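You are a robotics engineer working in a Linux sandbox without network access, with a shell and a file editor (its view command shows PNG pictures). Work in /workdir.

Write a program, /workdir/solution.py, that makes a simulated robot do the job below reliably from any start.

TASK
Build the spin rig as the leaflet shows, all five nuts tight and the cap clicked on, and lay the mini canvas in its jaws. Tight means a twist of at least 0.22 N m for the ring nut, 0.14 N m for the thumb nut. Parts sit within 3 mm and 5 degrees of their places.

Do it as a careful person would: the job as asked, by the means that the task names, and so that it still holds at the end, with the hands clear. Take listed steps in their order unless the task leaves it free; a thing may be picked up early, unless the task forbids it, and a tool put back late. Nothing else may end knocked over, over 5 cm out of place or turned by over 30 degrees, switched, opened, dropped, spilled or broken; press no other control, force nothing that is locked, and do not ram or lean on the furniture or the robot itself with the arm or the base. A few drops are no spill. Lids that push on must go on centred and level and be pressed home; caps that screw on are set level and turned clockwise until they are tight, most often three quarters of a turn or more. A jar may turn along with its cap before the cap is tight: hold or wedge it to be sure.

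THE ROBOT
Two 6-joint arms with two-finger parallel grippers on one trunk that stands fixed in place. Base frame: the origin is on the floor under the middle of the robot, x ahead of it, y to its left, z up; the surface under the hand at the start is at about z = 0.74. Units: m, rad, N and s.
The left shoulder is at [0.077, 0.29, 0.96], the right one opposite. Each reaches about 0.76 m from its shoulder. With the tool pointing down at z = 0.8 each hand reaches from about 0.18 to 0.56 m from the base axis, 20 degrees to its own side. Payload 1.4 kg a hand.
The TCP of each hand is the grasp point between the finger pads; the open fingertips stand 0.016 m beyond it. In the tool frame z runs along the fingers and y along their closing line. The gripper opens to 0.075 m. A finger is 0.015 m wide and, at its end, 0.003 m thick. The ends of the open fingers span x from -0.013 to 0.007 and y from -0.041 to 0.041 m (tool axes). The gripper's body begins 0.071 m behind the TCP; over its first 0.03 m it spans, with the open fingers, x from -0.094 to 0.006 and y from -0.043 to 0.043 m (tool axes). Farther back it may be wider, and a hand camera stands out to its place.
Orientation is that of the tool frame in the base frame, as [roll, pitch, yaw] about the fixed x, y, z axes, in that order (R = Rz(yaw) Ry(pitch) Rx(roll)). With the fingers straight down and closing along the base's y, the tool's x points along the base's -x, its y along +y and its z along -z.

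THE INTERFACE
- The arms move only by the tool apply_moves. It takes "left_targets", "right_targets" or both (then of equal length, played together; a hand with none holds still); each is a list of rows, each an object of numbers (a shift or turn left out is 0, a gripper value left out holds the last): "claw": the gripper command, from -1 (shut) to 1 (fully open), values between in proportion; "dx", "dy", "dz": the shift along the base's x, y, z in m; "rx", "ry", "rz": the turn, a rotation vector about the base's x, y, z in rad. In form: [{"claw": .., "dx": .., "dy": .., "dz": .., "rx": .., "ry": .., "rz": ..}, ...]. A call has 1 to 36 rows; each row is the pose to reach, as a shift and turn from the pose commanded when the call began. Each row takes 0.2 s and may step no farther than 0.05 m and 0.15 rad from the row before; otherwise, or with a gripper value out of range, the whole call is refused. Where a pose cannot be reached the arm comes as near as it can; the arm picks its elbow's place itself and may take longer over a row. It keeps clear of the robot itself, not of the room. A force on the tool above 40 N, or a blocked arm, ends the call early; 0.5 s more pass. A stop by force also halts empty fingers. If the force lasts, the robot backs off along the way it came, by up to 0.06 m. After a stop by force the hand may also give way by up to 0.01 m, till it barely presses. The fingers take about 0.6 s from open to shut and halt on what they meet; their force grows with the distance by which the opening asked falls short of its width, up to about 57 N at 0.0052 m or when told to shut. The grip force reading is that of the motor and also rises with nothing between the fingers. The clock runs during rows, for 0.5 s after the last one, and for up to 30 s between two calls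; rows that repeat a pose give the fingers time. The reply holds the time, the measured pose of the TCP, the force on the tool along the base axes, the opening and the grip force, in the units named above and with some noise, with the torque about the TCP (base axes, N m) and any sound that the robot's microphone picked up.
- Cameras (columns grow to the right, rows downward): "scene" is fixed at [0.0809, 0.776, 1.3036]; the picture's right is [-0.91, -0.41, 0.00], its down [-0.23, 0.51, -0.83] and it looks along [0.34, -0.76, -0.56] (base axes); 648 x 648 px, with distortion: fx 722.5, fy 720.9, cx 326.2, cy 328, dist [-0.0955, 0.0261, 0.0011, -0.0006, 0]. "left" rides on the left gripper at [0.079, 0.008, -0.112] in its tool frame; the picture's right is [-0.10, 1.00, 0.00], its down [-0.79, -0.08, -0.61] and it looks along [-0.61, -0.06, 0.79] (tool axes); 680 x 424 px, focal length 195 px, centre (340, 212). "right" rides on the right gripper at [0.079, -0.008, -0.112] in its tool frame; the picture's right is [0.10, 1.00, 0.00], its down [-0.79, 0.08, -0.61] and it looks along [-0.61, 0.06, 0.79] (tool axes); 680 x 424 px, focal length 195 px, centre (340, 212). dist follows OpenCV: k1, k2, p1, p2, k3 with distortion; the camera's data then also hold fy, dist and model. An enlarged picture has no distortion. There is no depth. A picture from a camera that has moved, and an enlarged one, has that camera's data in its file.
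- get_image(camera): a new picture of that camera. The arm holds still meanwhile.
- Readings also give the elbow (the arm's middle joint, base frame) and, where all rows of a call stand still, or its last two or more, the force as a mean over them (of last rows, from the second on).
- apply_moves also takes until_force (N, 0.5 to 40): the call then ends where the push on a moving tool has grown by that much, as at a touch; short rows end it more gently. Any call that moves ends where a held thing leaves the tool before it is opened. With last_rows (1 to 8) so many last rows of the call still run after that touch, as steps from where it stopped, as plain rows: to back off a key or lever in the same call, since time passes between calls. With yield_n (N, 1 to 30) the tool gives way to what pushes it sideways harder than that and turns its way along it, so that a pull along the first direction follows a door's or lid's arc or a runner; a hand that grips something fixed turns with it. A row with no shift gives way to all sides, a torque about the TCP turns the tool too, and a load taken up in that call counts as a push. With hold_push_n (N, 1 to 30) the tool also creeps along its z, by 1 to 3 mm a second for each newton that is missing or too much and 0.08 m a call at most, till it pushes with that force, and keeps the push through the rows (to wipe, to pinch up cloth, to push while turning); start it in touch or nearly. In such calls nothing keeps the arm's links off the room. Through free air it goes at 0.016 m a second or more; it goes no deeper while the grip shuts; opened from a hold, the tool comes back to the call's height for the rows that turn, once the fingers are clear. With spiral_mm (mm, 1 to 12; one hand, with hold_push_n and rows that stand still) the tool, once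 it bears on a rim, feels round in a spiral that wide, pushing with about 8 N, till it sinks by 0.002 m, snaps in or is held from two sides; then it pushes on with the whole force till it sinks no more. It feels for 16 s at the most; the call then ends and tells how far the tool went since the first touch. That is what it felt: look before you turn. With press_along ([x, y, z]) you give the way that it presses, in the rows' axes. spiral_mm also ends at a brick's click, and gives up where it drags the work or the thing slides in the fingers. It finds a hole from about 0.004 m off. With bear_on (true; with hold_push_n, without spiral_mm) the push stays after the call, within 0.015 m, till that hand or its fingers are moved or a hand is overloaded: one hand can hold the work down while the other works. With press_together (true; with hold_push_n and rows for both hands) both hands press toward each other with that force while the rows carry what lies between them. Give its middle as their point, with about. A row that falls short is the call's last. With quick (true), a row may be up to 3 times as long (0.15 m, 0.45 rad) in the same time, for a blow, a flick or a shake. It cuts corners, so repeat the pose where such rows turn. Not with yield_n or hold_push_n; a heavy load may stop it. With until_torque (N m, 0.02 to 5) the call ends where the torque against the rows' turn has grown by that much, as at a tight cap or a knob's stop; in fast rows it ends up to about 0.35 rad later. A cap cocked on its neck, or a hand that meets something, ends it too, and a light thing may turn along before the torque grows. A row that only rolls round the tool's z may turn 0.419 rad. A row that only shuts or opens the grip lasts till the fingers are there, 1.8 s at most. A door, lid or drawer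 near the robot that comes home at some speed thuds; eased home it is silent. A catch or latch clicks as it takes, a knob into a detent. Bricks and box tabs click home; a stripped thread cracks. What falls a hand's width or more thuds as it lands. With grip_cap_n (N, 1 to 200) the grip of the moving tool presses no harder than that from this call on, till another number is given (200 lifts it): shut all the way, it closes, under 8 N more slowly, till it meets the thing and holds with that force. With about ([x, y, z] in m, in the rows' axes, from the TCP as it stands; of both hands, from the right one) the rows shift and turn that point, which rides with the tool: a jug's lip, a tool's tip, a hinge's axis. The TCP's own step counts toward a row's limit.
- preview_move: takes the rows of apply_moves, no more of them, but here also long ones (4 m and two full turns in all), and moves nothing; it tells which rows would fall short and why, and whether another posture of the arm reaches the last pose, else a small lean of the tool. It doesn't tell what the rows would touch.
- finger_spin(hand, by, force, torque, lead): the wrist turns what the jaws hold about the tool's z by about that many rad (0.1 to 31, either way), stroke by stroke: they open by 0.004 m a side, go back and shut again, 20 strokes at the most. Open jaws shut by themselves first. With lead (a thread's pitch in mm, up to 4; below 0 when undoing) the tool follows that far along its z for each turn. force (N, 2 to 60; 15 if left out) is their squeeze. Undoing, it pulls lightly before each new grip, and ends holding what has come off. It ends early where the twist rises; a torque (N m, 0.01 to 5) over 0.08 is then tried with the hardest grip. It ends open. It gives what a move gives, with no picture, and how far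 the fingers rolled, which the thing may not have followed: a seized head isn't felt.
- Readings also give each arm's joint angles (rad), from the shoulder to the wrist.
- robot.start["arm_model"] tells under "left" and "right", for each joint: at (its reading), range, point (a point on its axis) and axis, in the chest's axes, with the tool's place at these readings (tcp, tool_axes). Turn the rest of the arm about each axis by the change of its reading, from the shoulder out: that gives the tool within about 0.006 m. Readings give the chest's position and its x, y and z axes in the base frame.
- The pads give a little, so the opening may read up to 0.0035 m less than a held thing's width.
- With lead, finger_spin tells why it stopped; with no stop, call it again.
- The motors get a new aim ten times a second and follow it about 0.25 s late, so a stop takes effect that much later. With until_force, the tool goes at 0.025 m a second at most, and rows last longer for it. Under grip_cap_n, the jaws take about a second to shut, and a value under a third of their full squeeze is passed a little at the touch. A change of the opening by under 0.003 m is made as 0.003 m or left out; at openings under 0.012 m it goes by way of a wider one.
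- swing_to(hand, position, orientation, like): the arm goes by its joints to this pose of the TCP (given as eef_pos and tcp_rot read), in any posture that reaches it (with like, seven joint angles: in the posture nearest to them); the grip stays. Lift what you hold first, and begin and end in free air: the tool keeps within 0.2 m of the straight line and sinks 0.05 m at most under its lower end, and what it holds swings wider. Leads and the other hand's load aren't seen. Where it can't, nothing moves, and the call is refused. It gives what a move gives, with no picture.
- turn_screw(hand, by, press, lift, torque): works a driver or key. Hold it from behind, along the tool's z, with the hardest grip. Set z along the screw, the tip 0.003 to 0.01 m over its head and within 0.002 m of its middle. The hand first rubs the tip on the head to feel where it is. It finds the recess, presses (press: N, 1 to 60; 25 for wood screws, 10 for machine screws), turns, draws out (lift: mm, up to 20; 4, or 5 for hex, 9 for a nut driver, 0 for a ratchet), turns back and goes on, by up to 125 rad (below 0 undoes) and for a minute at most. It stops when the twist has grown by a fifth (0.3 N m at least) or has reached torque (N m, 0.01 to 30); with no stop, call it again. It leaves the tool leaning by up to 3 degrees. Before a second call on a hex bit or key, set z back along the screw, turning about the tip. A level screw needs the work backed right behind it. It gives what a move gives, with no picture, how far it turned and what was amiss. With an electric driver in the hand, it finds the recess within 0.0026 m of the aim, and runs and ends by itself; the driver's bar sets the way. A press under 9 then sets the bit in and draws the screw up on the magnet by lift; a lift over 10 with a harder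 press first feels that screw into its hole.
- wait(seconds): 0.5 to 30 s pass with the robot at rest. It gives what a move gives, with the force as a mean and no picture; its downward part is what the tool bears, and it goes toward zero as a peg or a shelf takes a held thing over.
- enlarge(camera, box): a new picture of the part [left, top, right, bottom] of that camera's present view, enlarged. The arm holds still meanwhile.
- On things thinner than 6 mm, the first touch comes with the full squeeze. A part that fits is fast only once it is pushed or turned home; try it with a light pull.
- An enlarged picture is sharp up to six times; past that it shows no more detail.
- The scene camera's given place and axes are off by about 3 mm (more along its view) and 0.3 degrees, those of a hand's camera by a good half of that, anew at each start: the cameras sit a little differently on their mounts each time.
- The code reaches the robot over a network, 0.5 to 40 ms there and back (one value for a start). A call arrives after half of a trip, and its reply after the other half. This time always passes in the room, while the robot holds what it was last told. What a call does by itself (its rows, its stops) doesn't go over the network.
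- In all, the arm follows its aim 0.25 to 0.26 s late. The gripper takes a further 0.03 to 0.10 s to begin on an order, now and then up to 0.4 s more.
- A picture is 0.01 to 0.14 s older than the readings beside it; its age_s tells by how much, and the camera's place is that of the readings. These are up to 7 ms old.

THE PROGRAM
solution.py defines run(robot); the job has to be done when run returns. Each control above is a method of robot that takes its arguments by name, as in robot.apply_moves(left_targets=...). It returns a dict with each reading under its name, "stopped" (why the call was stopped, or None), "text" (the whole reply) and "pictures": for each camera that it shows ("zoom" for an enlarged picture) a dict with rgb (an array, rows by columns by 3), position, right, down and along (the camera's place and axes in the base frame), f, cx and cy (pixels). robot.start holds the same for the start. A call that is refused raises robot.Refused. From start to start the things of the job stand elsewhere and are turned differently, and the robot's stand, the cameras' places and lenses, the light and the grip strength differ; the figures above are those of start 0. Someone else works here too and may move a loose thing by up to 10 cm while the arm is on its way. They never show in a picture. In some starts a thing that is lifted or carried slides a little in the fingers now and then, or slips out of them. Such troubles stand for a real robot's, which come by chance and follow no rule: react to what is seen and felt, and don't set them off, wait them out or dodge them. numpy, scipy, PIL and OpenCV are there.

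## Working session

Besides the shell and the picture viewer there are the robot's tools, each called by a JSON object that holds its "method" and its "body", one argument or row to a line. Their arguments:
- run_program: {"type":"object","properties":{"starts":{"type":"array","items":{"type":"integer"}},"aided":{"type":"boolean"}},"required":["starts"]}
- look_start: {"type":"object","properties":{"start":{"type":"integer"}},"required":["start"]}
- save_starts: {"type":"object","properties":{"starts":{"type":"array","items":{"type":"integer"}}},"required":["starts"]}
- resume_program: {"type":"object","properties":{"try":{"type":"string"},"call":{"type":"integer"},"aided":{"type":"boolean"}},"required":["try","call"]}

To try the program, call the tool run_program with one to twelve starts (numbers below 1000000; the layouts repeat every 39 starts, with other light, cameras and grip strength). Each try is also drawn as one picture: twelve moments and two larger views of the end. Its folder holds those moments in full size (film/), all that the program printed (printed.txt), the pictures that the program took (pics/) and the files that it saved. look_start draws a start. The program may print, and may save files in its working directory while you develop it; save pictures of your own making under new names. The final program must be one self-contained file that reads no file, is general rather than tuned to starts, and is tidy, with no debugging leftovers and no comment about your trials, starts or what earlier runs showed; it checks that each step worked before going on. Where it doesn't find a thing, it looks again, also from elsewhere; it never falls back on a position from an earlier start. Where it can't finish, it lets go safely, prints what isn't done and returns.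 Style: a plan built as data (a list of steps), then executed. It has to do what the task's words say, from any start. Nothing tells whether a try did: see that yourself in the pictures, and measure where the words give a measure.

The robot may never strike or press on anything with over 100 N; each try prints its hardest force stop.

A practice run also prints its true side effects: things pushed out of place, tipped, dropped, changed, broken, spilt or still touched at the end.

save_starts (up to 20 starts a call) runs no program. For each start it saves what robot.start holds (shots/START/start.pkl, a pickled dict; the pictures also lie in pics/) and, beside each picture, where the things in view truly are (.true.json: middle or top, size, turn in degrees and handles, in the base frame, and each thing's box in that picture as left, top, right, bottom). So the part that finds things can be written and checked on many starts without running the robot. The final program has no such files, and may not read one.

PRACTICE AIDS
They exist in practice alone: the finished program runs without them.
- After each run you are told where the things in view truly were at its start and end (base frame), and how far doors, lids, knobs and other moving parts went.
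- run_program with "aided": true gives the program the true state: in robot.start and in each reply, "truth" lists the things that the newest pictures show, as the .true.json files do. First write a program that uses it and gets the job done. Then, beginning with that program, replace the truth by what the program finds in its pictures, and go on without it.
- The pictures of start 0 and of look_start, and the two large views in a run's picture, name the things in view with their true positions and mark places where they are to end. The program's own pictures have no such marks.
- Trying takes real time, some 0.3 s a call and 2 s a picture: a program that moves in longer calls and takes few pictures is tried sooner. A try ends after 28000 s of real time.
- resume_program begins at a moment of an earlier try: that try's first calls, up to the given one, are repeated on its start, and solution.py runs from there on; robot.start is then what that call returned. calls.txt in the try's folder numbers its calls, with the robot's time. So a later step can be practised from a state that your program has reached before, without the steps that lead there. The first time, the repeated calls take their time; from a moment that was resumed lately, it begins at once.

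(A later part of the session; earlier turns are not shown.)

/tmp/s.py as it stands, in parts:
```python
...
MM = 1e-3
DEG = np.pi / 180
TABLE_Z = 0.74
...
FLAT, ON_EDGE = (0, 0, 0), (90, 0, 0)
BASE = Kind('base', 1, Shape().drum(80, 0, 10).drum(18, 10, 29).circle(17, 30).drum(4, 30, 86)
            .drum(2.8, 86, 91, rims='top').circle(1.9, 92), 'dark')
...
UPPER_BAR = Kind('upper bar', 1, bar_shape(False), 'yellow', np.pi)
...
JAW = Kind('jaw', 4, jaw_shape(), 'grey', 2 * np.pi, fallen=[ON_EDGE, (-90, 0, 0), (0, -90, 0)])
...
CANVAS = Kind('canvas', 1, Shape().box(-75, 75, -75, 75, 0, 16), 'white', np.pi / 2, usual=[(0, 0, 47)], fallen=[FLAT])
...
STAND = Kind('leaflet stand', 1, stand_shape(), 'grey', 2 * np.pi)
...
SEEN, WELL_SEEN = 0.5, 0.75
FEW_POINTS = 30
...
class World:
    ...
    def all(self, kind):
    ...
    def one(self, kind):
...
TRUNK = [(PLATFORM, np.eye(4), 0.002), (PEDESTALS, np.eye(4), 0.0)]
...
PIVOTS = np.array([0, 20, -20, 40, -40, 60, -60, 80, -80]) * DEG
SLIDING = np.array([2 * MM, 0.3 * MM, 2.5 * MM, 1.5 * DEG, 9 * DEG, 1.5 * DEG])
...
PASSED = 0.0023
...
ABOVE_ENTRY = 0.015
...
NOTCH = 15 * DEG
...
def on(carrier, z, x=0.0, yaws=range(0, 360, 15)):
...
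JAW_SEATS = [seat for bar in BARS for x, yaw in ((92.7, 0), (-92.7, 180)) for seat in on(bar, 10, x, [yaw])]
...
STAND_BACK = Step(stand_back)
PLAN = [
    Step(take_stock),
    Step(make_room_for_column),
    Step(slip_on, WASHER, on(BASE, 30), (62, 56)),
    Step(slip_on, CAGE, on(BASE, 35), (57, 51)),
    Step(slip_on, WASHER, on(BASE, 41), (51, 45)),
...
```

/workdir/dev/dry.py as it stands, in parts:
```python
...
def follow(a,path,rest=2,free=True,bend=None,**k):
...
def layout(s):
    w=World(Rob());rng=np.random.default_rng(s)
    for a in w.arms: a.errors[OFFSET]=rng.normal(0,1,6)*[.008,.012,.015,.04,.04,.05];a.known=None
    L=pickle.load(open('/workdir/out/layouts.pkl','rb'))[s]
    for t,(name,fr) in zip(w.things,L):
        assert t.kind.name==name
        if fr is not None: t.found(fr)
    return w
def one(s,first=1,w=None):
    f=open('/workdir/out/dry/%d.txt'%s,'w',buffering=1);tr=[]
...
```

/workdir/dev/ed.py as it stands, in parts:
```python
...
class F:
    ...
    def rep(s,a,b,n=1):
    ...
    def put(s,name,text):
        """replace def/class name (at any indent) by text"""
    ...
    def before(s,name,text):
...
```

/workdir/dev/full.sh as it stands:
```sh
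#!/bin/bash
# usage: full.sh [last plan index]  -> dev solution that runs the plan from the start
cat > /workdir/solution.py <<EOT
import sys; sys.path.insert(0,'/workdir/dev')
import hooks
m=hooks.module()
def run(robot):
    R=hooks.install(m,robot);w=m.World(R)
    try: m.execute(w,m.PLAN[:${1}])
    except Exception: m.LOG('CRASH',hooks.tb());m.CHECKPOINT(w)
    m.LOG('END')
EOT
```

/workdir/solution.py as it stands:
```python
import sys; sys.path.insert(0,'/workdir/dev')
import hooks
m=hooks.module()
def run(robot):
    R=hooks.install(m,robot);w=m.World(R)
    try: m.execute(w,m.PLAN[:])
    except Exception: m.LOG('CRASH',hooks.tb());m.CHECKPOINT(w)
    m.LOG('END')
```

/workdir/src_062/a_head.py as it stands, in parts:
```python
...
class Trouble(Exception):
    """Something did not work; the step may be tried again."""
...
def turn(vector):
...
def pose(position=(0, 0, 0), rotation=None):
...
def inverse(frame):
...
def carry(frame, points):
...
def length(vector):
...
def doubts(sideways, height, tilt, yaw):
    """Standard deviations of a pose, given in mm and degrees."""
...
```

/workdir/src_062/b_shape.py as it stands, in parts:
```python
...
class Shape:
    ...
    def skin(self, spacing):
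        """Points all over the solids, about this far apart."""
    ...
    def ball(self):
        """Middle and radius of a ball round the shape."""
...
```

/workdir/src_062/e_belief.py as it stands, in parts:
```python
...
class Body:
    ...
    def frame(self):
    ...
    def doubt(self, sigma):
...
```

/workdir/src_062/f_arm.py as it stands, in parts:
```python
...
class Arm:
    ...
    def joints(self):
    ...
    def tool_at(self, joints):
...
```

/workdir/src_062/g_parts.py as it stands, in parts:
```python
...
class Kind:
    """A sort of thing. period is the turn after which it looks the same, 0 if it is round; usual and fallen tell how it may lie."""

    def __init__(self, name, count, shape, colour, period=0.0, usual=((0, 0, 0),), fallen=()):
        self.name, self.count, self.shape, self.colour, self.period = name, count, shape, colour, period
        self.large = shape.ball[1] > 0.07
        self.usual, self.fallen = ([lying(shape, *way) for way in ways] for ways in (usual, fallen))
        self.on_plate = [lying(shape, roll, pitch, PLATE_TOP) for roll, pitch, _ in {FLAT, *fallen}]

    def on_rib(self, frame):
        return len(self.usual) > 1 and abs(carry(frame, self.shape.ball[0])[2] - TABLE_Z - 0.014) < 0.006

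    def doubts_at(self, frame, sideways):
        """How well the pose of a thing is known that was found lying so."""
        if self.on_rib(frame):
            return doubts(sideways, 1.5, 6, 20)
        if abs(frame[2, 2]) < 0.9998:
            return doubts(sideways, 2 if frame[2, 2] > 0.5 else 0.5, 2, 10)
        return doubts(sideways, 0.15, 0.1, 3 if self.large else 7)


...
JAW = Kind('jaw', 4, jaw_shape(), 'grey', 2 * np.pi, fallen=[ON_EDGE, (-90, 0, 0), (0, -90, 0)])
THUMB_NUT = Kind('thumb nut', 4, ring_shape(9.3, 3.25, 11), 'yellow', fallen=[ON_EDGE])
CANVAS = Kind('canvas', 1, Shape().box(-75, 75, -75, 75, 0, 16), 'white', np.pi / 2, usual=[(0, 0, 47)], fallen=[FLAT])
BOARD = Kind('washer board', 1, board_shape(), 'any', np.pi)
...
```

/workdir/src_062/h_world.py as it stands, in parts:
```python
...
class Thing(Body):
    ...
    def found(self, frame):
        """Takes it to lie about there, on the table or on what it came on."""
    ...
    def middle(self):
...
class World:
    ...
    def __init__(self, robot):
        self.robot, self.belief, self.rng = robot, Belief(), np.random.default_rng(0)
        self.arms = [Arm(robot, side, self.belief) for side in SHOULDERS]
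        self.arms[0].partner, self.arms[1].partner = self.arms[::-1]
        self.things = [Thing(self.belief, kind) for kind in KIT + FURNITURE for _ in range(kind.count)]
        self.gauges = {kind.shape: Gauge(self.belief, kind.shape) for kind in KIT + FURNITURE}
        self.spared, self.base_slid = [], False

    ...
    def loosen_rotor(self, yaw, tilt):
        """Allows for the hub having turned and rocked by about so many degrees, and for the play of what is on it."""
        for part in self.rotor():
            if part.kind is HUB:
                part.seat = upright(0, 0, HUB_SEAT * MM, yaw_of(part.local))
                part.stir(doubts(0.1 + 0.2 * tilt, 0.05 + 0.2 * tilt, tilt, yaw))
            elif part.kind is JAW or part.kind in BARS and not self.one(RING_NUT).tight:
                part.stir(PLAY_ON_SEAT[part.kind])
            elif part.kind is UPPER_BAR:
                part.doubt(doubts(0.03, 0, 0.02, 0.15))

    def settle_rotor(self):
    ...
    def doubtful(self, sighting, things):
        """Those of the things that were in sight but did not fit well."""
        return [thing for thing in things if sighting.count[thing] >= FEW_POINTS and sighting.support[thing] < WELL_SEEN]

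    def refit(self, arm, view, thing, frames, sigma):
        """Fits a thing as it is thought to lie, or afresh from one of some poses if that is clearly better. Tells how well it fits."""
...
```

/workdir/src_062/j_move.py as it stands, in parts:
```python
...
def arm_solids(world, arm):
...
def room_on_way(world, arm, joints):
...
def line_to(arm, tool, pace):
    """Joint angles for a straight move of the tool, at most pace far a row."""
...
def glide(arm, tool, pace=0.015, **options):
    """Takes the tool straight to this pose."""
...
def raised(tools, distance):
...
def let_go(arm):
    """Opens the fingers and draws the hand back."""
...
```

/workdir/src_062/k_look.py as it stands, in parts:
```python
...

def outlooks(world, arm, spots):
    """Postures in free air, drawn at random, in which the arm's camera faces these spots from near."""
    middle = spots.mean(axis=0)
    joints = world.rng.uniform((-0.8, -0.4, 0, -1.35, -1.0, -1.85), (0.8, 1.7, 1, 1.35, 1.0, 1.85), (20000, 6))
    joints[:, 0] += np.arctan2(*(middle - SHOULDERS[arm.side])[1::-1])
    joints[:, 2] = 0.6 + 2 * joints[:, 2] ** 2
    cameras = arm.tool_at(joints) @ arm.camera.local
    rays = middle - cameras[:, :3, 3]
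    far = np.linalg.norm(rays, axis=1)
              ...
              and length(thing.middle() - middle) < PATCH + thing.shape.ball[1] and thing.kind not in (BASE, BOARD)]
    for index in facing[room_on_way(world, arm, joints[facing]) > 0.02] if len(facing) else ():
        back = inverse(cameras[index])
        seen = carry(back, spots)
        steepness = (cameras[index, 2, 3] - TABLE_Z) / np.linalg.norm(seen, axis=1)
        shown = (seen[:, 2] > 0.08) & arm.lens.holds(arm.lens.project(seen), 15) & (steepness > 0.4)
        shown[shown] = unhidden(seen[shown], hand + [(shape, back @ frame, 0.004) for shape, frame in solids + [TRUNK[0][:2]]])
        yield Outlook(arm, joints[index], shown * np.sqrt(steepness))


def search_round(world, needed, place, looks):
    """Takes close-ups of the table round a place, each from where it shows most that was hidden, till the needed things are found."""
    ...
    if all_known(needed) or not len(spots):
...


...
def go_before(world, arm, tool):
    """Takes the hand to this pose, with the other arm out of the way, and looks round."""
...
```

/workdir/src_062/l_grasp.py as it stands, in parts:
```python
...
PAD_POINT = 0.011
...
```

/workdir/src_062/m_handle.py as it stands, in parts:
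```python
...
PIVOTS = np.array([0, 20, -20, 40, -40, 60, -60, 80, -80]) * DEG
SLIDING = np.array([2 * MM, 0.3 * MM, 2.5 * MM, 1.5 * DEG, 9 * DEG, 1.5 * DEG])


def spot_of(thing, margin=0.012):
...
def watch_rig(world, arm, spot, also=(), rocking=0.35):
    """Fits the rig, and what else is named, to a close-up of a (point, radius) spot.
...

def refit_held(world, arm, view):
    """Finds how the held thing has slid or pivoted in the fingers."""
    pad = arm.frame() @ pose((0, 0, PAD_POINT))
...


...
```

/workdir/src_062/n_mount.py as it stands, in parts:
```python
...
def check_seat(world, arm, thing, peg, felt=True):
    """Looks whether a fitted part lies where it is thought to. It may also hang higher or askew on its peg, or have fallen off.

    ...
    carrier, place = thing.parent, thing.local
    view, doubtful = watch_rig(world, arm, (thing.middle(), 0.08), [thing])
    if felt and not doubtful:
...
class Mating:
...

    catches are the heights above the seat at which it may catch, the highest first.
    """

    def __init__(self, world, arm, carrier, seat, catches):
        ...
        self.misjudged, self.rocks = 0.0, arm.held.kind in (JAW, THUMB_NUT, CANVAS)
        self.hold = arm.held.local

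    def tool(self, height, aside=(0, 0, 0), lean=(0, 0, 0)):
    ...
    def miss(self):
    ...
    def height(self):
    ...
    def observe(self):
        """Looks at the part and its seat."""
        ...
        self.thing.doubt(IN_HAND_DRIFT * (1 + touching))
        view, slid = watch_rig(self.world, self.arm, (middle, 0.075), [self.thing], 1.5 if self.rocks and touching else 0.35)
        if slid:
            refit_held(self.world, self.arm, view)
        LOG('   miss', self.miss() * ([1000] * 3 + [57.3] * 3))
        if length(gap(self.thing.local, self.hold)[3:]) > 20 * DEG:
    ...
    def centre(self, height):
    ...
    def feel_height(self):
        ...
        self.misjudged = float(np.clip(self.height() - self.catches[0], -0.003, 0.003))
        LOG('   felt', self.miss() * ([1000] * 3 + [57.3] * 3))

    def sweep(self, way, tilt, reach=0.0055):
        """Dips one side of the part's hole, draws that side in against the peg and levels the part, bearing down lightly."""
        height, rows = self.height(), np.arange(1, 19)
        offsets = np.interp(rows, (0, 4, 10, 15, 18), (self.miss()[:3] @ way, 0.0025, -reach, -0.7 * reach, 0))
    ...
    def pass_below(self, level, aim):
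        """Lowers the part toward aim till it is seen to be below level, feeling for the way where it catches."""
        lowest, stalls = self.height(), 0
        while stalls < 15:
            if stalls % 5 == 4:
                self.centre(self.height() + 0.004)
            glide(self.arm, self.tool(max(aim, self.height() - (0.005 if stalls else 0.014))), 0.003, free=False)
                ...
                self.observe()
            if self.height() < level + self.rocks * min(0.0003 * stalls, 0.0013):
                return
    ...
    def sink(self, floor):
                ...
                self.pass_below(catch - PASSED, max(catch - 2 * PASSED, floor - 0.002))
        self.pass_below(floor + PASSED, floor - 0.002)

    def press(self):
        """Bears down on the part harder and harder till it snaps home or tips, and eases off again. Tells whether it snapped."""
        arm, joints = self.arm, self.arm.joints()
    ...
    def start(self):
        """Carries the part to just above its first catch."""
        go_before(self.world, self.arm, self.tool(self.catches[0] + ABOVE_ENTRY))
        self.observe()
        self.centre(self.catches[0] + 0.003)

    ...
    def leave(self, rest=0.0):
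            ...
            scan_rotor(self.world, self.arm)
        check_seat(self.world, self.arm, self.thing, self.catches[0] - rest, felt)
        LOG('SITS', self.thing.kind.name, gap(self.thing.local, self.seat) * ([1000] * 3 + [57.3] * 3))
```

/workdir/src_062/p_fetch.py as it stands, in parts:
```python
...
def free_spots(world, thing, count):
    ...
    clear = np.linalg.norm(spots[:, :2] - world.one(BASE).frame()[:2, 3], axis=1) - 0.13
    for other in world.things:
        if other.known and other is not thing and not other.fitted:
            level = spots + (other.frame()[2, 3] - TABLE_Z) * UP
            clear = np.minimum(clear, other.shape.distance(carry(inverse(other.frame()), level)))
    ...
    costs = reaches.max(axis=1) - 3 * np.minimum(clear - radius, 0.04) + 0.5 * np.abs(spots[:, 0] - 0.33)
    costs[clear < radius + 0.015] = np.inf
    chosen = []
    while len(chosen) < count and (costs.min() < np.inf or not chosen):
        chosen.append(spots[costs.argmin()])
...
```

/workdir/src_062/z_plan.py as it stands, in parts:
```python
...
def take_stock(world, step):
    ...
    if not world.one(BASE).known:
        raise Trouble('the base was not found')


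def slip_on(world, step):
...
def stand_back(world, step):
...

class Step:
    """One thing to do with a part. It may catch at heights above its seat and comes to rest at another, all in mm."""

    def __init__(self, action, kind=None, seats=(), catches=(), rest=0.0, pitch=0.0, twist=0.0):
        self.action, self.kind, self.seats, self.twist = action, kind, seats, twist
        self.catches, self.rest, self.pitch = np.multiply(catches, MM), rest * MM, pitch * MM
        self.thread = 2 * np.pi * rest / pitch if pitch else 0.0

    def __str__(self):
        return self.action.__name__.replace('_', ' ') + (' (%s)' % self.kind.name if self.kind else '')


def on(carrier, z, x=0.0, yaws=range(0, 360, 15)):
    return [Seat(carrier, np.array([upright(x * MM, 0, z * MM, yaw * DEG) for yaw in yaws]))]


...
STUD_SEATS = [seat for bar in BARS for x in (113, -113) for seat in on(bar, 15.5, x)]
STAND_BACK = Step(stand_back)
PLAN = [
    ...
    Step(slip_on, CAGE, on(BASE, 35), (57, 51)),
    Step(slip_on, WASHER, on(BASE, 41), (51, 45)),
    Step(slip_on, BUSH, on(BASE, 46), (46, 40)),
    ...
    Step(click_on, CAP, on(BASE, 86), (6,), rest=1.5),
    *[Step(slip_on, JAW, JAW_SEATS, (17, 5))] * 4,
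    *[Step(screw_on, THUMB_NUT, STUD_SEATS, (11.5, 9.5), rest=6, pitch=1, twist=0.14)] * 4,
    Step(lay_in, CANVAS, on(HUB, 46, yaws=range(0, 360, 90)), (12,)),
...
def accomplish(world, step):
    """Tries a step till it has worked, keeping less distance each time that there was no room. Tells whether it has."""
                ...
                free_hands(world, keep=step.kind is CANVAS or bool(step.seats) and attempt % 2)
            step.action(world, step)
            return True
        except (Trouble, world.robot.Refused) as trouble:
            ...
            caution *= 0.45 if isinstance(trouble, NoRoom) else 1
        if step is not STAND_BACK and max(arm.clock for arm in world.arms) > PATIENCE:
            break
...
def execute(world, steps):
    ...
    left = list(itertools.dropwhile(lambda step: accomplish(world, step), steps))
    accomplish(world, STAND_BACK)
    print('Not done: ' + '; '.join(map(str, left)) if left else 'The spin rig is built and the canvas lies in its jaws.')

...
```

```bash
cd /workdir; cat > /tmp/e1.py <<'E'
import sys; sys.path.insert(0,'dev')
from ed import F
g=F('g_parts')
g.rep('''    """A sort of thing. period is the turn after which it looks the same, 0 if it is round; usual and fallen tell how it may lie."""

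    def __init__(self, name, count, shape, colour, period=0.0, usual=((0, 0, 0),), fallen=()):
        self.name, self.count, self.shape, self.colour, self.period = name, count, shape, colour, period
''','''    """A sort of thing. period is the turn after which it looks the same, 0 if it is round; usual and fallen tell how it may lie."""

    def __init__(self, name, count, shape, colour, period=0.0, usual=((0, 0, 0),), fallen=(), knurled=False):
        self.name, self.count, self.shape, self.colour, self.period, self.knurled = name, count, shape, colour, period, knurled
''')
g.rep("'yellow', fallen=[ON_EDGE])\nCANVAS","'yellow', fallen=[ON_EDGE], knurled=True)\nCANVAS")
h=F('h_world')
h.rep('''        """Those of the things that were in sight but did not fit well."""
        return [thing for thing in things if sighting.count[thing] >= FEW_POINTS and sighting.support[thing] < WELL_SEEN]''',
'''        """Those of the things that were in sight but did not fit well. A knurled outline never fits as well as a smooth one."""
        return [thing for thing in things
                if sighting.count[thing] >= FEW_POINTS and sighting.support[thing] < WELL_SEEN - 0.16 * thing.kind.knurled]''')
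h.rep("self.spared, self.base_slid = [], False","self.spared, self.base_slid, self.ground = [], False, None")
h.rep('''            elif part.kind is UPPER_BAR:
                part.doubt(doubts(0.03, 0, 0.02, 0.15))
''','''            if part.kind is UPPER_BAR:
                part.doubt(doubts(0.03, 0, 0.02, 0.15 * yaw))
''')
h.before('rotor','''
    def mark_ground(self):
        """Notes the area between the things that stand on the table, which is surely table too."""
        points = np.vstack([carry(thing.frame(), thing.shape.skin(0.006)) for thing in self.things if thing.known and thing.kind is not STAND])
        self.ground = ConvexHull(points[points[:, 2] < TABLE_Z + 0.012, :2]).equations
''')
p=F('p_fetch')
p.rep('''    for other in world.things:
        if other.known and other is not thing and not other.fitted:
            level''','''    clear = np.minimum(clear, 0.025 - (spots[:, :2] @ world.ground[:, :2].T + world.ground[:, 2]).max(axis=1))
    for other in world.things:
        if other.known and other is not thing and not other.fitted:
            level''')
p.rep("costs[clear < radius + 0.015] = np.inf","costs[clear < min(radius + 0.015, clear.max())] = np.inf")
p.rep("while len(chosen) < count and (costs.min() < np.inf or not chosen):","while len(chosen) < count and costs.min() < np.inf:")
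k=F('k_look')
k.rep('''def outlooks(world, arm, spots):''','''def outlooks(world, arm, spots, clearance=0.02):''')
k.rep('''    for index in facing[room_on_way(world, arm, joints[facing]) > 0.02] if len(facing) else ():''',
'''    solids += [solid[:2] for solid in TRUNK[:1] + (arm_solids(world, arm.partner) if arm.partner.grasp else [])]
    for index in facing[room_on_way(world, arm, joints[facing]) > clearance] if len(facing) else ():''')
k.rep("(cameras[index, 2, 3] - TABLE_Z) / np","(cameras[index, 2, 3] - middle[2]) / np")
k.rep("for shape, frame in solids + [TRUNK[0][:2]]])","for shape, frame in solids])")
k.before('search_round','''
def overlook(world, arm, thing):
    """Takes an arm to where its camera looks down on the thing in the other hand. Tells whether there is such a place."""
    spots = thing.middle() + [(radius * np.cos(way), radius * np.sin(way), 0.03) for radius in (0.07, 0.12) for way in np.arange(24) * NOTCH]
    best = max(outlooks(world, arm, spots, 0.035), key=lambda outlook: outlook.clarity.sum(), default=None)
    LOG('overlook', best and best.clarity.mean())
    if best is None or best.clarity.mean() < 0.4:
        return False
    go_before(world, arm, arm.tool_at(best.joints))
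    return True
''')
m=F('m_handle')
m.put('refit_held','''
def refit_held(world, arm, view, eye):
    """Finds how the held thing has slid or pivoted in the fingers, from a picture that the arm eye has just taken."""
    pad, pivots = arm.frame() @ pose((0, 0, PAD_POINT)), (0, 0) if arm.held.kind is CANVAS else PIVOTS
    frames = [pad @ pose(rotation=turn((0, angle, 0))) @ inverse(pad) @ arm.held.frame() for angle in pivots]
    if world.refit(eye, view, arm.held, frames, SEEN_EDGE_ON if arm.held.kind is CANVAS else SLIDING) < 0.8 * SEEN:
        raise Trouble('the %s does not sit well in the fingers' % arm.held.kind.name)
''')
m.rep("refit_held(world, arm, view)\n    else","refit_held(world, arm, view, arm)\n    else")
m.rep("1.5 * DEG, 9 * DEG, 1.5 * DEG])\n","1.5 * DEG, 9 * DEG, 1.5 * DEG])\nSEEN_EDGE_ON = np.array([5 * MM, 1 * MM, 5 * MM, 1.5 * DEG, 3 * DEG, 1.5 * DEG])\n")
n=F('n_mount')
n.rep("watch_rig(world, arm, (thing.middle(), 0.08), [thing])","watch_rig(world, arm, (thing.middle(), 0.14 if thing.kind is CANVAS else 0.08), [thing])")
n.rep('''    catches are the heights above the seat at which it may catch, the highest first.
''','''    catches are the heights above the seat at which it may catch, the highest first. eye is the arm whose camera watches.
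''')
n.rep("self.hold = arm.held.local","self.hold, self.eye = arm.held.local, arm")
n.rep('''        view, slid = watch_rig(self.world, self.arm, (middle, 0.075), [self.thing], 1.5 if self.rocks and touching else 0.35)
        if slid:
            refit_held(self.world, self.arm, view)
''','''        spot = middle, 0.075 if self.eye is self.arm else 0.14
        view, slid = watch_rig(self.world, self.eye, spot, [self.thing], 1.5 if self.rocks and touching else 0.35)
        if slid:
            refit_held(self.world, self.arm, view, self.eye)
''')
n.rep('''        LOG('   felt', self.miss() * ([1000] * 3 + [57.3] * 3))
''','''        LOG('   felt', self.miss() * ([1000] * 3 + [57.3] * 3))
        glide(self.arm, self.tool(self.catches[0] + 0.004, aside), 0.004)
        self.centre(self.catches[0] + 0.003)
''')
n.rep("def sweep(self, way, tilt, reach=0.0055):","def sweep(self, way, tilt):")
n.rep("height, rows = self.height(), np.arange(1, 19)","height, rows, reach = self.height(), np.arange(1, 19), min(0.0055, 0.37 * self.thing.shape.ball[1])")
n.rep('''        """Lowers the part toward aim till it is seen to be below level, feeling for the way where it catches."""
''','''        """Lowers the part toward aim till it is seen to be below level, feeling for the way where it catches.

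        The longer it stays just above that level, the likelier it is that its height is only misjudged.
        """
''')
n.rep("min(0.0003 * stalls, 0.0013):","min(0.0003 * stalls, 0.0027 if self.thing.kind.knurled else 0.0013):")
n.rep('''        self.pass_below(floor + PASSED, floor - 0.002)
''','''        self.pass_below(floor + PASSED, floor - 0.002)
        if length(self.miss()[:2]) > 0.0055:
            raise Trouble('the %s has gone down beside its seat' % self.thing.kind.name)
''')
n.rep('''        """Carries the part to just above its first catch."""
        go_before(self.world, self.arm, self.tool(self.catches[0] + ABOVE_ENTRY))
        self.observe()
''','''        """Carries the part to just above its first catch. The canvas shows only its edge to the hand that holds it."""
        go_before(self.world, self.arm, self.tool(self.catches[0] + ABOVE_ENTRY))
        if self.thing.kind is CANVAS and overlook(self.world, self.arm.partner, self.thing):
            self.eye = self.arm.partner
            self.thing.doubt(SEEN_EDGE_ON)
        self.observe()
''')
n.rep("check_seat(self.world, self.arm, self.thing, self.catches[0] - rest, felt)","check_seat(self.world, self.eye, self.thing, self.catches[0] - rest, felt)")
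z=F('z_plan')
z.rep('''        raise Trouble('the base was not found')
''','''        raise Trouble('the base was not found')
    world.mark_ground()
''')
z.put('Step','''
class Step:
    """One thing to do with the count-th part of a kind. It may catch at heights above its seat and comes to rest at another, all in mm."""

    def __init__(self, action, kind=None, seats=(), catches=(), rest=0.0, pitch=0.0, twist=0.0, count=1):
        self.action, self.kind, self.seats, self.twist, self.count = action, kind, seats, twist, count
        self.catches, self.rest, self.pitch = np.multiply(catches, MM), rest * MM, pitch * MM
        self.thread = 2 * np.pi * rest / pitch if pitch else 0.0

    def is_done(self, world):
        return sum(thing.fitted and (thing.tight or not self.twist) for thing in world.all(self.kind)) >= self.count

    def __str__(self):
        return self.action.__name__.replace('_', ' ') + (' (%s)' % self.kind.name if self.kind else '')
''')
z.rep("on(BASE, 41), (51, 45)),","on(BASE, 41), (51, 45), count=2),")
z.rep("*[Step(slip_on, JAW, JAW_SEATS, (17, 5))] * 4,","*[Step(slip_on, JAW, JAW_SEATS, (17, 5), count=count) for count in (1, 2, 3, 4)],")
z.rep("twist=0.14)] * 4,","twist=0.14, count=count) for count in (1, 2, 3, 4)],")
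z.rep('''            step.action(world, step)
''','''            if not step.is_done(world):
                step.action(world, step)
''')
E
python /tmp/e1.py; grep -n "NOTCH =" src/*.py; grep -n -A22 "^def rate_places" src/l_grasp.py
```

```text
src/o_rotor.py:3:NOTCH = 15 * DEG
137:def rate_places(world, arm, thing, grasps, goals, lift):
138-    """For each grasp and each goal of a thing, the cost of setting it down there."""
139-    flat = goals.reshape(-1, 4, 4)
140-    costs = rate_grasps(arm, flat, grasps, obstacles(world, arm, [thing]), lift, True)
141-    loose = obstacles(world, arm, [thing] + [other for other in world.things if other.fitted])
142-    costs += np.where(room([Mover(thing.shape, flat, 0.006, 0.0)], loose, False) > 0.004, 0, np.inf)
143-    return costs.reshape((len(grasps),) + goals.shape[:-2])
144-
145-
146-def best_pick(world, thing, onward, arms):
147-    """The best way to take a thing; onward tells for each arm what each of its grasps will cost afterwards."""
148-    choices, grasps = [], grasps_of(thing)
149-    for arm in arms:
150-        useful = np.flatnonzero(np.isfinite(onward[arm]))
151-        if len(useful):
152-            picks = rate_picks(world, arm, thing, [grasps[i] for i in useful])
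153-            choices += [pick._replace(cost=pick.cost + onward[arm][i], index=i) for i, pick in zip(useful, picks) if pick.cost < np.inf]
154-    return min(choices, key=lambda choice: choice.cost, default=None)
```

```bash
cd /workdir; cat > /tmp/e2.py <<'E'
import sys; sys.path.insert(0,'dev')
from ed import F
z=F('z_plan')
z.before('Step','''
def unload(world, step):
    """Lowers what a hand could not put away straight onto what is below it, and lets go."""
    for arm in world.arms:
        if arm.held:
            way = line_to(arm, raised(arm.frame(), -0.25), 0.004)
            arm.follow(way[:np.argmax(room_on_way(world, arm, way) < 0) + 1], free=False)
            let_go(arm)
    stand_back(world, step)
''')
z.rep("STAND_BACK = Step(stand_back)","STAND_BACK, UNLOAD = Step(stand_back), Step(unload)")
z.rep("if step is not STAND_BACK and max","if step in PLAN and max")
z.rep('''    accomplish(world, STAND_BACK)
''','''    if not accomplish(world, STAND_BACK):
        accomplish(world, UNLOAD)
''')
F('dev/dry.py').rep("        if fr is not None: t.found(fr)\n","        if fr is not None: t.found(fr)\n    w.mark_ground()\n")
E
python /tmp/e2.py; time python dev/dry.py 18 34; grep -h "overlook\|set down" out/dry/18.txt out/dry/34.txt
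```

```text
18 OK 1401s pics 360 cpu 84 s8 t12 t17 t19 t21 |  | 22 hit -8 let_go {'ok', 'fing-canvas'}
34 OK 1433s pics 364 cpu 99 t10 t12 t16 t17 t18 t19 t21 |  | 
[241s c25] set down [ 485. -210.  740.] 0.49025443713284966 9.092359655116918e-15
[1371s c84] overlook 0.8327121624624877
[1404s c99] overlook 0.8973923933094025
real	1m40.337s
user	3m1.335s
sys	0m2.256s
```

```bash
cd /workdir; bash dev/full.sh; sed -i 's/m.PLAN\[:\]/m.PLAN[:12]+m.PLAN[13:18]+m.PLAN[22:]/; s/^m=hooks.module()/m=hooks.module();hooks.CAP_S[0]=3000/' solution.py; cat solution.py; rm -f /tmp/abort; cat dev/guard.py; (nohup python dev/guard.py 063 >/dev/null 2>&1 &)
```

```text
import sys; sys.path.insert(0,'/workdir/dev')
import hooks
m=hooks.module();hooks.CAP_S[0]=3000
def run(robot):
    R=hooks.install(m,robot);w=m.World(R)
    try: m.execute(w,m.PLAN[:12]+m.PLAN[13:18]+m.PLAN[22:])
    except Exception: m.LOG('CRASH',hooks.tb());m.CHECKPOINT(w)
    m.LOG('END')
"""watches a batch and ends it early: guard.py RUN  (creates /tmp/abort or /tmp/abort_<dir>)"""
import sys,glob,time,os,re,collections
run=sys.argv[1];t0=time.time();done={}
for f in glob.glob('/tmp/abort*'): os.remove(f)
out=open('/tmp/guard.txt','w',buffering=1)
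while time.time()-t0<6*3600:
    time.sleep(30);st={}
    for d in glob.glob('/workdir/runs/%s_start*'%run):
        try: L=open(d+'/log.txt').read().splitlines()
        except OSError: continue
        i=0;tr=collections.Counter()
        for l in L:
            g=re.search(r'\] STEP (\d+)',l)
            if g: i=int(g[1])
            if '] TROUBLE' in l and 'NoRoom' not in l or '] CRASH' in l: tr[i]+=1
            if '] FAILED' in l: tr[i]+=3
        end=bool(L) and L[-1].endswith('END');st[d]=(i,tr,end)
        if end: done.setdefault(d,time.time())
    if not st: continue
    print('%.0f'%((time.time()-t0)/60),' '.join('%s:%d%s'%(d.split('start')[-1],i,'E' if e else '') for d,(i,_,e) in sorted(st.items())),os.popen("free -m|awk 'NR==2{print $3}'").read().strip(),file=out)
    live=[d for d in st if not st[d][2]]
    if not live: break
    bad=collections.Counter(i for _,tr,_ in st.values() for i,n in tr.items() if n>=3)
    if bad and max(bad.values())>=6: open('/tmp/abort','w');print('abort: common',bad,file=out)
    if len(st)>8 and len(live)<=2 and time.time()-max(done.values())>600 and all(st[d][0]<21 for d in live): open('/tmp/abort','w');print('abort: stragglers',file=out)
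```

{"method": "run_program", "body": {
  "starts": [57,59,69,73,60,61,62,63],
  "aided": true
}}

```text
start 57: the program ran to its end; ended at 1145 s after 762 calls; force stops 0; side effects: none; picture: runs/063_start57/film.png
truly, at the start (base frame, m): round rig base middle [0.421, 0.106, 0.786], turned 98.0 degrees; bearing washer middle [0.325, -0.099, 0.753], turned 96.0 degrees; bearing washer middle [0.342, -0.211, 0.754], turned 98.0 degrees; ball cage middle [0.335, -0.158, 0.755], turned 98.0 degrees; splash sleeve middle [0.575, 0.118, 0.757], turned -86.0 degrees; bronze bush middle [0.423, -0.222, 0.759], turned -143.0 degrees; rig hub middle [0.627, -0.196, 0.76], turned -65.0 degrees; lower cross bar middle [0.364, 0.296, 0.753], turned 7.0 degrees; upper cross bar middle [0.318, 0.415, 0.753], turned -30.0 degrees; wide clamp washer middle [0.349, -0.263, 0.754], turned 98.0 degrees; canvas jaw middle [0.577, -0.073, 0.76], turned 177.0 degrees; canvas jaw middle [0.437, -0.039, 0.76], turned -150.0 degrees; canvas jaw middle [0.423, -0.132, 0.76], turned -163.0 degrees; canvas jaw middle [0.567, 0.006, 0.76], turned -64.0 degrees; mini canvas middle [0.586, 0.414, 0.795], turned -84.0 degrees; ring nut middle [0.508, -0.11, 0.746], turned -66.0 degrees
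truly, at the end (base frame, m): round rig base middle [0.421, 0.106, 0.786], turned 98.0 degrees; splash sleeve middle [0.42, 0.107, 0.768], turned -85.0 degrees; lower cross bar middle [0.421, 0.107, 0.807], turned -32.0 degrees; upper cross bar middle [0.421, 0.107, 0.807], turned 59.0 degrees; canvas jaw middle [0.469, 0.186, 0.824], turned 60.0 degrees; canvas jaw middle [0.343, 0.156, 0.824], turned 146.0 degrees; canvas jaw middle [0.374, 0.027, 0.824], turned -122.0 degrees; canvas jaw middle [0.5, 0.057, 0.824], turned -34.0 degrees; mini canvas middle [0.42, 0.107, 0.841], turned -122.0 degrees; ring nut middle [0.508, -0.11, 0.746], turned -66.0 degrees; thumb nut middle [0.404, 0.238, 0.745], turned -141.0 degrees; thumb nut middle [0.275, 0.039, 0.745], turned 40.0 degrees; thumb nut middle [0.522, 0.167, 0.745], turned -85.0 degrees; leaflet middle [0.762, 0.046, 0.873], turned -84.0 degrees; drying block middle [0.586, 0.414, 0.77], turned 93.0 degrees
lay in (canvas): the canvas is not on the rig
lay in (canvas): the canvas cannot be brought to its seat
lay in (canvas): the canvas cannot be brought to its seat
lay in (canvas): the canvas cannot be brought to its seat

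start 59: the program ran to its end; ended at 912 s after 604 calls; force stops 0; side effects: none; picture: runs/063_start59/film.png
truly, at the start (base frame, m): round rig base middle [0.451, 0.01, 0.786], turned 99.0 degrees; bearing washer middle [0.371, -0.207, 0.754], turned 93.0 degrees; bearing washer middle [0.369, -0.306, 0.754], turned 100.0 degrees; ball cage middle [0.373, -0.257, 0.755], turned 99.0 degrees; splash sleeve middle [0.4, -0.132, 0.757], turned -61.0 degrees; bronze bush middle [0.285, -0.05, 0.759], turned 168.0 degrees; rig hub middle [0.557, -0.342, 0.76], turned -174.0 degrees; lower cross bar middle [0.456, 0.197, 0.753], turned -9.0 degrees; upper cross bar middle [0.378, 0.384, 0.753], turned -2.0 degrees; wide clamp washer middle [0.39, -0.362, 0.754], turned 99.0 degrees; canvas jaw middle [0.553, -0.126, 0.76], turned 14.0 degrees; canvas jaw middle [0.465, -0.288, 0.76], turned 77.0 degrees; canvas jaw middle [0.571, -0.252, 0.76], turned 83.0 degrees; canvas jaw middle [0.71, -0.23, 0.76], turned 58.0 degrees; mini canvas middle [0.639, 0.352, 0.795], turned -75.0 degrees; ring nut middle [0.589, -0.044, 0.746], turned -75.0 degrees
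truly, at the end (base frame, m): round rig base middle [0.451, 0.01, 0.786], turned 99.0 degrees; splash sleeve middle [0.451, 0.01, 0.768], turned -15.0 degrees; bronze bush middle [0.451, 0.01, 0.805], turned -90.0 degrees; rig hub middle [0.451, 0.01, 0.805], turned -178.0 degrees; lower cross bar middle [0.452, 0.01, 0.807], turned 1.0 degrees; upper cross bar middle [0.451, 0.01, 0.807], turned -89.0 degrees; wide clamp washer middle [0.451, 0.01, 0.806], turned -126.0 degrees; canvas jaw middle [0.553, -0.126, 0.76], turned 14.0 degrees; canvas jaw middle [0.359, 0.009, 0.824], turned -179.0 degrees; canvas jaw middle [0.453, -0.082, 0.824], turned -89.0 degrees; canvas jaw middle [0.71, -0.23, 0.76], turned 58.0 degrees; mini canvas middle [0.639, 0.352, 0.795], turned -75.0 degrees; ring nut middle [0.589, -0.044, 0.746], turned -75.0 degrees; spindle cap middle [0.451, 0.01, 0.832], turned -93.0 degrees; thumb nut middle [0.454, 0.278, 0.745], turned 102.0 degrees; thumb nut middle [0.294, 0.014, 0.745], turned -60.0 degrees

start 69: the program ran to its end; ended at 433 s after 287 calls; force stops 0; side effects: none; picture: runs/063_start69/film.png
truly, at the start (base frame, m): round rig base middle [0.416, -0.08, 0.786], turned -19.0 degrees; bearing washer middle [0.297, -0.293, 0.754], turned 63.0 degrees; bearing washer middle [0.286, -0.402, 0.754], turned 85.0 degrees; ball cage middle [0.286, -0.35, 0.755], turned 86.0 degrees; splash sleeve middle [0.425, -0.242, 0.757], turned 87.0 degrees; bronze bush middle [0.503, -0.415, 0.759], turned -55.0 degrees; rig hub middle [0.407, -0.399, 0.76], turned -6.0 degrees; lower cross bar middle [0.516, 0.076, 0.753], turned -9.0 degrees; upper cross bar middle [0.465, 0.134, 0.753], turned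 -10.0 degrees; wide clamp washer middle [0.266, -0.452, 0.754], turned 80.0 degrees; canvas jaw middle [0.577, -0.29, 0.76], turned -39.0 degrees; canvas jaw middle [0.556, -0.211, 0.76], turned 33.0 degrees; canvas jaw middle [0.563, -0.412, 0.76], turned -77.0 degrees; canvas jaw middle [0.439, -0.491, 0.76], turned -95.0 degrees; mini canvas middle [0.755, 0.148, 0.795], turned -126.0 degrees; ring nut middle [0.559, -0.023, 0.746], turned -122.0 degrees
truly, at the end (base frame, m): round rig base middle [0.416, -0.08, 0.786], turned -19.0 degrees; splash sleeve middle [0.416, -0.08, 0.768], turned 103.0 degrees; rig hub middle [0.415, -0.08, 0.805], turned 75.0 degrees; lower cross bar middle [0.418, -0.07, 0.829], turned -105.0 degrees; upper cross bar middle [0.465, 0.134, 0.753], turned -10.0 degrees; wide clamp washer middle [0.266, -0.452, 0.754], turned 80.0 degrees; canvas jaw middle [0.577, -0.29, 0.76], turned -39.0 degrees; canvas jaw middle [0.556, -0.211, 0.76], turned 33.0 degrees; canvas jaw middle [0.563, -0.412, 0.76], turned -77.0 degrees; canvas jaw middle [0.439, -0.491, 0.76], turned -95.0 degrees; mini canvas middle [0.755, 0.148, 0.795], turned -126.0 degrees; ring nut middle [0.559, -0.023, 0.746], turned -122.0 degrees; spindle cap middle [0.48, -0.256, 0.745], turned -118.0 degrees; thumb nut middle [0.367, 0.276, 0.745], turned -127.0 degrees; thumb nut middle [0.681, 0.036, 0.745], turned 168.0 degrees; thumb nut middle [0.452, 0.227, 0.745], turned -2.0 degrees
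slip on (lower bar): the rig was not where it had been
slip on (lower bar): the lower bar cannot be fitted as it is held
slip on (lower bar): there is no place to set the lower bar down
slip on (lower bar): the lower bar cannot be fitted as it is held
slip on (lower bar): there is no place to set the lower bar down
slip on (lower bar): the lower bar cannot be fitted as it is held
slip on (lower bar): there is no place to set the lower bar down
slip on (lower bar): the lower bar cannot be fitted as it is held
stand back: there is no place to set the lower bar down
stand back: there is no place to set the lower bar down
stand back: there is no place to set the lower bar down
stand back: there is no place to set the lower bar down
stand back: there is no place to set the lower bar down
stand back: there is no place to set the lower bar down
stand back: there is no place to set the lower bar down
stand back: there is no place to set the lower bar down
Not done: slip on (lower bar); slip on (upper bar); slip on (wide washer); click on (cap); slip on (jaw); slip on (jaw); slip on (jaw); slip on (jaw); lay in (canvas)

start 73: the program ran to its end; ended at 928 s after 647 calls; force stops 0; side effects: spin canvas is still touched; picture: runs/063_start73/film.png
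truly, at the start (base frame, m): round rig base middle [0.377, 0.023, 0.786], turned 17.0 degrees; bearing washer middle [0.349, -0.141, 0.754], turned 96.0 degrees; bearing washer middle [0.359, -0.247, 0.754], turned 96.0 degrees; ball cage middle [0.354, -0.194, 0.755], turned 96.0 degrees; splash sleeve middle [0.432, -0.154, 0.757], turned -16.0 degrees; bronze bush middle [0.579, -0.227, 0.759], turned -13.0 degrees; rig hub middle [0.576, 0.055, 0.76], turned 80.0 degrees; lower cross bar middle [0.453, 0.271, 0.753], turned 9.0 degrees; upper cross bar middle [0.594, 0.473, 0.753], turned -170.0 degrees; wide clamp washer middle [0.365, -0.3, 0.754], turned 96.0 degrees; canvas jaw middle [0.577, -0.015, 0.76], turned -167.0 degrees; canvas jaw middle [0.518, -0.165, 0.76], turned 131.0 degrees; canvas jaw middle [0.712, -0.209, 0.76], turned -148.0 degrees; canvas jaw middle [0.542, -0.3, 0.76], turned 66.0 degrees; mini canvas middle [0.646, 0.379, 0.795], turned -75.0 degrees; ring nut middle [0.466, -0.33, 0.746], turned 47.0 degrees
truly, at the end (base frame, m): round rig base middle [0.377, 0.023, 0.786], turned 17.0 degrees; splash sleeve middle [0.378, 0.024, 0.768], turned 14.0 degrees; rig hub middle [0.378, 0.024, 0.805], turned -122.0 degrees; lower cross bar middle [0.378, 0.024, 0.807], turned 59.0 degrees; upper cross bar middle [0.378, 0.023, 0.807], turned -32.0 degrees; wide clamp washer middle [0.378, 0.024, 0.806], turned 52.0 degrees; canvas jaw middle [0.456, -0.025, 0.824], turned -31.0 degrees; canvas jaw middle [0.426, 0.102, 0.825], turned 58.0 degrees; canvas jaw middle [0.33, -0.056, 0.822], turned -122.0 degrees; canvas jaw middle [0.3, 0.072, 0.824], turned 147.0 degrees; mini canvas middle [0.377, 0.023, 0.846], turned -121.0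 degrees; ring nut middle [0.466, -0.33, 0.746], turned 47.0 degrees; spindle cap middle [0.377, 0.023, 0.832], turned 112.0 degrees; thumb nut middle [0.507, 0.089, 0.745], turned 149.0 degrees; thumb nut middle [0.267, 0.22, 0.745], turned -109.0 degrees; drying block middle [0.646, 0.379, 0.77], turned 102.0 degrees

start 60: the program ran to its end; ended at 763 s after 553 calls; force stops 0; side effects: none; picture: runs/063_start60/film.png
truly, at the start (base frame, m): round rig base middle [0.374, -0.003, 0.786], turned 93.0 degrees; bearing washer middle [0.291, -0.199, 0.753], turned 91.0 degrees; bearing washer middle [0.275, -0.308, 0.754], turned 92.0 degrees; ball cage middle [0.285, -0.254, 0.754], turned 94.0 degrees; splash sleeve middle [0.39, -0.145, 0.757], turned -91.0 degrees; bronze bush middle [0.34, -0.13, 0.759], turned -176.0 degrees; rig hub middle [0.39, -0.25, 0.76], turned 154.0 degrees; lower cross bar middle [0.35, 0.153, 0.753], turned 0.0 degrees; upper cross bar middle [0.396, 0.234, 0.753], turned 0.0 degrees; wide clamp washer middle [0.28, -0.367, 0.754], turned 96.0 degrees; canvas jaw middle [0.53, -0.283, 0.76], turned 21.0 degrees; canvas jaw middle [0.61, -0.363, 0.76], turned -74.0 degrees; canvas jaw middle [0.528, -0.08, 0.76], turned 53.0 degrees; canvas jaw middle [0.509, -0.159, 0.76], turned 167.0 degrees; mini canvas middle [0.64, 0.3, 0.795], turned -80.0 degrees; ring nut middle [0.25, 0.046, 0.746], turned 116.0 degrees
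truly, at the end (base frame, m): round rig base middle [0.374, -0.003, 0.786], turned 93.0 degrees; splash sleeve middle [0.374, -0.003, 0.768], turned -1.0 degrees; rig hub middle [0.374, -0.002, 0.805], turned 138.0 degrees; lower cross bar middle [0.374, -0.002, 0.807], turned -43.0 degrees; upper cross bar middle [0.374, -0.002, 0.807], turned -135.0 degrees; wide clamp washer middle [0.374, -0.002, 0.806], turned 161.0 degrees; canvas jaw middle [0.441, -0.064, 0.824], turned -43.0 degrees; canvas jaw middle [0.309, -0.068, 0.824], turned -135.0 degrees; canvas jaw middle [0.439, 0.065, 0.824], turned 47.0 degrees; canvas jaw middle [0.306, 0.062, 0.824], turned 137.0 degrees; mini canvas middle [0.375, -0.001, 0.841], turned -133.0 degrees; ring nut middle [0.25, 0.046, 0.746], turned 116.0 degrees; spindle cap middle [0.374, -0.003, 0.832], turned -14.0 degrees; thumb nut middle [0.339, 0.362, 0.745], turned 174.0 degrees; thumb nut middle [0.532, 0.347, 0.745], turned 104.0 degrees; thumb nut middle [0.558, 0.184, 0.745], turned 94.0 degrees
The spin rig is built and the canvas lies in its jaws.

start 61: the program ran to its end; ended at 918 s after 616 calls; force stops 0; side effects: none; picture: runs/063_start61/film.png
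truly, at the start (base frame, m): round rig base middle [0.412, 0.104, 0.786], turned 96.0 degrees; bearing washer middle [0.32, -0.131, 0.754], turned 100.0 degrees; bearing washer middle [0.328, -0.239, 0.754], turned 95.0 degrees; ball cage middle [0.315, -0.183, 0.755], turned 104.0 degrees; splash sleeve middle [0.561, 0.024, 0.757], turned -81.0 degrees; bronze bush middle [0.507, -0.031, 0.759], turned 79.0 degrees; rig hub middle [0.418, -0.232, 0.76], turned 24.0 degrees; lower cross bar middle [0.376, 0.266, 0.753], turned 6.0 degrees; upper cross bar middle [0.358, 0.327, 0.753], turned 10.0 degrees; wide clamp washer middle [0.333, -0.292, 0.754], turned 95.0 degrees; canvas jaw middle [0.578, 0.12, 0.76], turned 171.0 degrees; canvas jaw middle [0.615, -0.272, 0.76], turned 36.0 degrees; canvas jaw middle [0.328, -0.054, 0.76], turned -170.0 degrees; canvas jaw middle [0.602, -0.079, 0.76], turned 110.0 degrees; mini canvas middle [0.617, 0.389, 0.795], turned -61.0 degrees; ring nut middle [0.525, -0.136, 0.746], turned 75.0 degrees
truly, at the end (base frame, m): round rig base middle [0.412, 0.104, 0.786], turned 96.0 degrees; splash sleeve middle [0.413, 0.103, 0.768], turned -67.0 degrees; bronze bush middle [0.412, 0.104, 0.805], turned 112.0 degrees; rig hub middle [0.412, 0.104, 0.805], turned 112.0 degrees; lower cross bar middle [0.412, 0.105, 0.807], turned -69.0 degrees; upper cross bar middle [0.412, 0.105, 0.807], turned 22.0 degrees; wide clamp washer middle [0.412, 0.104, 0.806], turned -136.0 degrees; canvas jaw middle [0.445, 0.018, 0.824], turned -68.0 degrees; canvas jaw middle [0.615, -0.272, 0.76], turned 36.0 degrees; canvas jaw middle [0.327, 0.07, 0.824], turned -157.0 degrees; canvas jaw middle [0.379, 0.191, 0.824], turned 113.0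 degrees; mini canvas middle [0.617, 0.389, 0.795], turned -61.0 degrees; ring nut middle [0.525, -0.136, 0.746], turned 75.0 degrees; spindle cap middle [0.412, 0.104, 0.832], turned -133.0 degrees; thumb nut middle [0.444, 0.225, 0.745], turned 110.0 degrees; thumb nut middle [0.526, 0.196, 0.745], turned 133.0 degrees
slip on (jaw): the rig was not where it had been

start 62: the program ran to its end; ended at 905 s after 619 calls; force stops 0; side effects: none; picture: runs/063_start62/film.png
truly, at the start (base frame, m): round rig base middle [0.362, 0.068, 0.786], turned 3.0 degrees; bearing washer middle [0.329, -0.149, 0.753], turned 80.0 degrees; bearing washer middle [0.324, -0.262, 0.754], turned 90.0 degrees; ball cage middle [0.321, -0.205, 0.755], turned 86.0 degrees; splash sleeve middle [0.586, -0.261, 0.757], turned -176.0 degrees; bronze bush middle [0.391, -0.18, 0.759], turned 77.0 degrees; rig hub middle [0.404, -0.278, 0.76], turned -82.0 degrees; lower cross bar middle [0.42, 0.232, 0.753], turned 0.0 degrees; upper cross bar middle [0.458, 0.302, 0.753], turned -4.0 degrees; wide clamp washer middle [0.324, -0.315, 0.754], turned 90.0 degrees; canvas jaw middle [0.525, -0.125, 0.76], turned 77.0 degrees; canvas jaw middle [0.612, 0.066, 0.76], turned 135.0 degrees; canvas jaw middle [0.615, -0.086, 0.76], turned -112.0 degrees; canvas jaw middle [0.43, -0.096, 0.76], turned 79.0 degrees; mini canvas middle [0.713, 0.331, 0.795], turned -76.0 degrees; ring nut middle [0.595, -0.188, 0.746], turned -19.0 degrees
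truly, at the end (base frame, m): round rig base middle [0.362, 0.068, 0.786], turned 3.0 degrees; splash sleeve middle [0.363, 0.068, 0.768], turned -131.0 degrees; rig hub middle [0.363, 0.067, 0.805], turned -159.0 degrees; lower cross bar middle [0.362, 0.067, 0.807], turned -161.0 degrees; upper cross bar middle [0.363, 0.067, 0.807], turned -71.0 degrees; wide clamp washer middle [0.363, 0.067, 0.806], turned 156.0 degrees; canvas jaw middle [0.275, 0.036, 0.824], turned -161.0 degrees; canvas jaw middle [0.45, 0.098, 0.824], turned 18.0 degrees; canvas jaw middle [0.393, -0.021, 0.824], turned -71.0 degrees; canvas jaw middle [0.333, 0.155, 0.824], turned 109.0 degrees; mini canvas middle [0.363, 0.068, 0.841], turned -163.0 degrees; ring nut middle [0.595, -0.188, 0.746], turned -19.0 degrees; spindle cap middle [0.362, 0.068, 0.832], turned -47.0 degrees; thumb nut middle [0.392, 0.183, 0.745], turned 51.0 degrees; thumb nut middle [0.479, 0.118, 0.745], turned -88.0 degrees; thumb nut middle [0.54, 0.095, 0.745], turned -7.0 degrees
slip on (jaw): the jaw cannot be fitted as it is held
slip on (jaw): the jaw cannot be fitted as it is held
The spin rig is built and the canvas lies in its jaws.

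start 63: the program ran to its end; ended at 861 s after 614 calls; force stops 0; side effects: none; picture: runs/063_start63/film.png
truly, at the start (base frame, m): round rig base middle [0.342, 0.082, 0.786], turned -90.0 degrees; bearing washer middle [0.217, -0.114, 0.754], turned 89.0 degrees; bearing washer middle [0.228, -0.213, 0.754], turned 84.0 degrees; ball cage middle [0.231, -0.165, 0.755], turned 92.0 degrees; splash sleeve middle [0.42, -0.055, 0.757], turned -90.0 degrees; bronze bush middle [0.221, 0.21, 0.759], turned -152.0 degrees; rig hub middle [0.383, -0.25, 0.76], turned 53.0 degrees; lower cross bar middle [0.348, 0.296, 0.753], turned 0.0 degrees; upper cross bar middle [0.31, 0.344, 0.753], turned 2.0 degrees; wide clamp washer middle [0.235, -0.271, 0.754], turned 92.0 degrees; canvas jaw middle [0.496, 0.086, 0.76], turned -64.0 degrees; canvas jaw middle [0.492, -0.022, 0.76], turned 165.0 degrees; canvas jaw middle [0.594, -0.244, 0.76], turned -108.0 degrees; canvas jaw middle [0.501, -0.172, 0.76], turned 93.0 degrees; mini canvas middle [0.521, 0.447, 0.795], turned -68.0 degrees; ring nut middle [0.379, -0.154, 0.746], turned -162.0 degrees
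truly, at the end (base frame, m): round rig base middle [0.342, 0.082, 0.786], turned -90.0 degrees; splash sleeve middle [0.343, 0.081, 0.768], turned -105.0 degrees; rig hub middle [0.342, 0.081, 0.805], turned -30.0 degrees; lower cross bar middle [0.343, 0.082, 0.807], turned 149.0 degrees; upper cross bar middle [0.342, 0.082, 0.807], turned 60.0 degrees; wide clamp washer middle [0.342, 0.082, 0.806], turned 29.0 degrees; canvas jaw middle [0.263, 0.129, 0.824], turned 150.0 degrees; canvas jaw middle [0.389, 0.161, 0.824], turned 60.0 degrees; canvas jaw middle [0.295, 0.001, 0.824], turned -121.0 degrees; canvas jaw middle [0.422, 0.034, 0.824], turned -31.0 degrees; mini canvas middle [0.341, 0.081, 0.841], turned -120.0 degrees; ring nut middle [0.379, -0.154, 0.746], turned -162.0 degrees; spindle cap middle [0.342, 0.082, 0.832], turned 4.0 degrees; thumb nut middle [0.465, 0.355, 0.745], turned 18.0 degrees; thumb nut middle [0.327, 0.395, 0.745], turned -61.0 degrees; thumb nut middle [0.415, 0.239, 0.745], turned -82.0 degrees
The spin rig is built and the canvas lies in its jaws.
```

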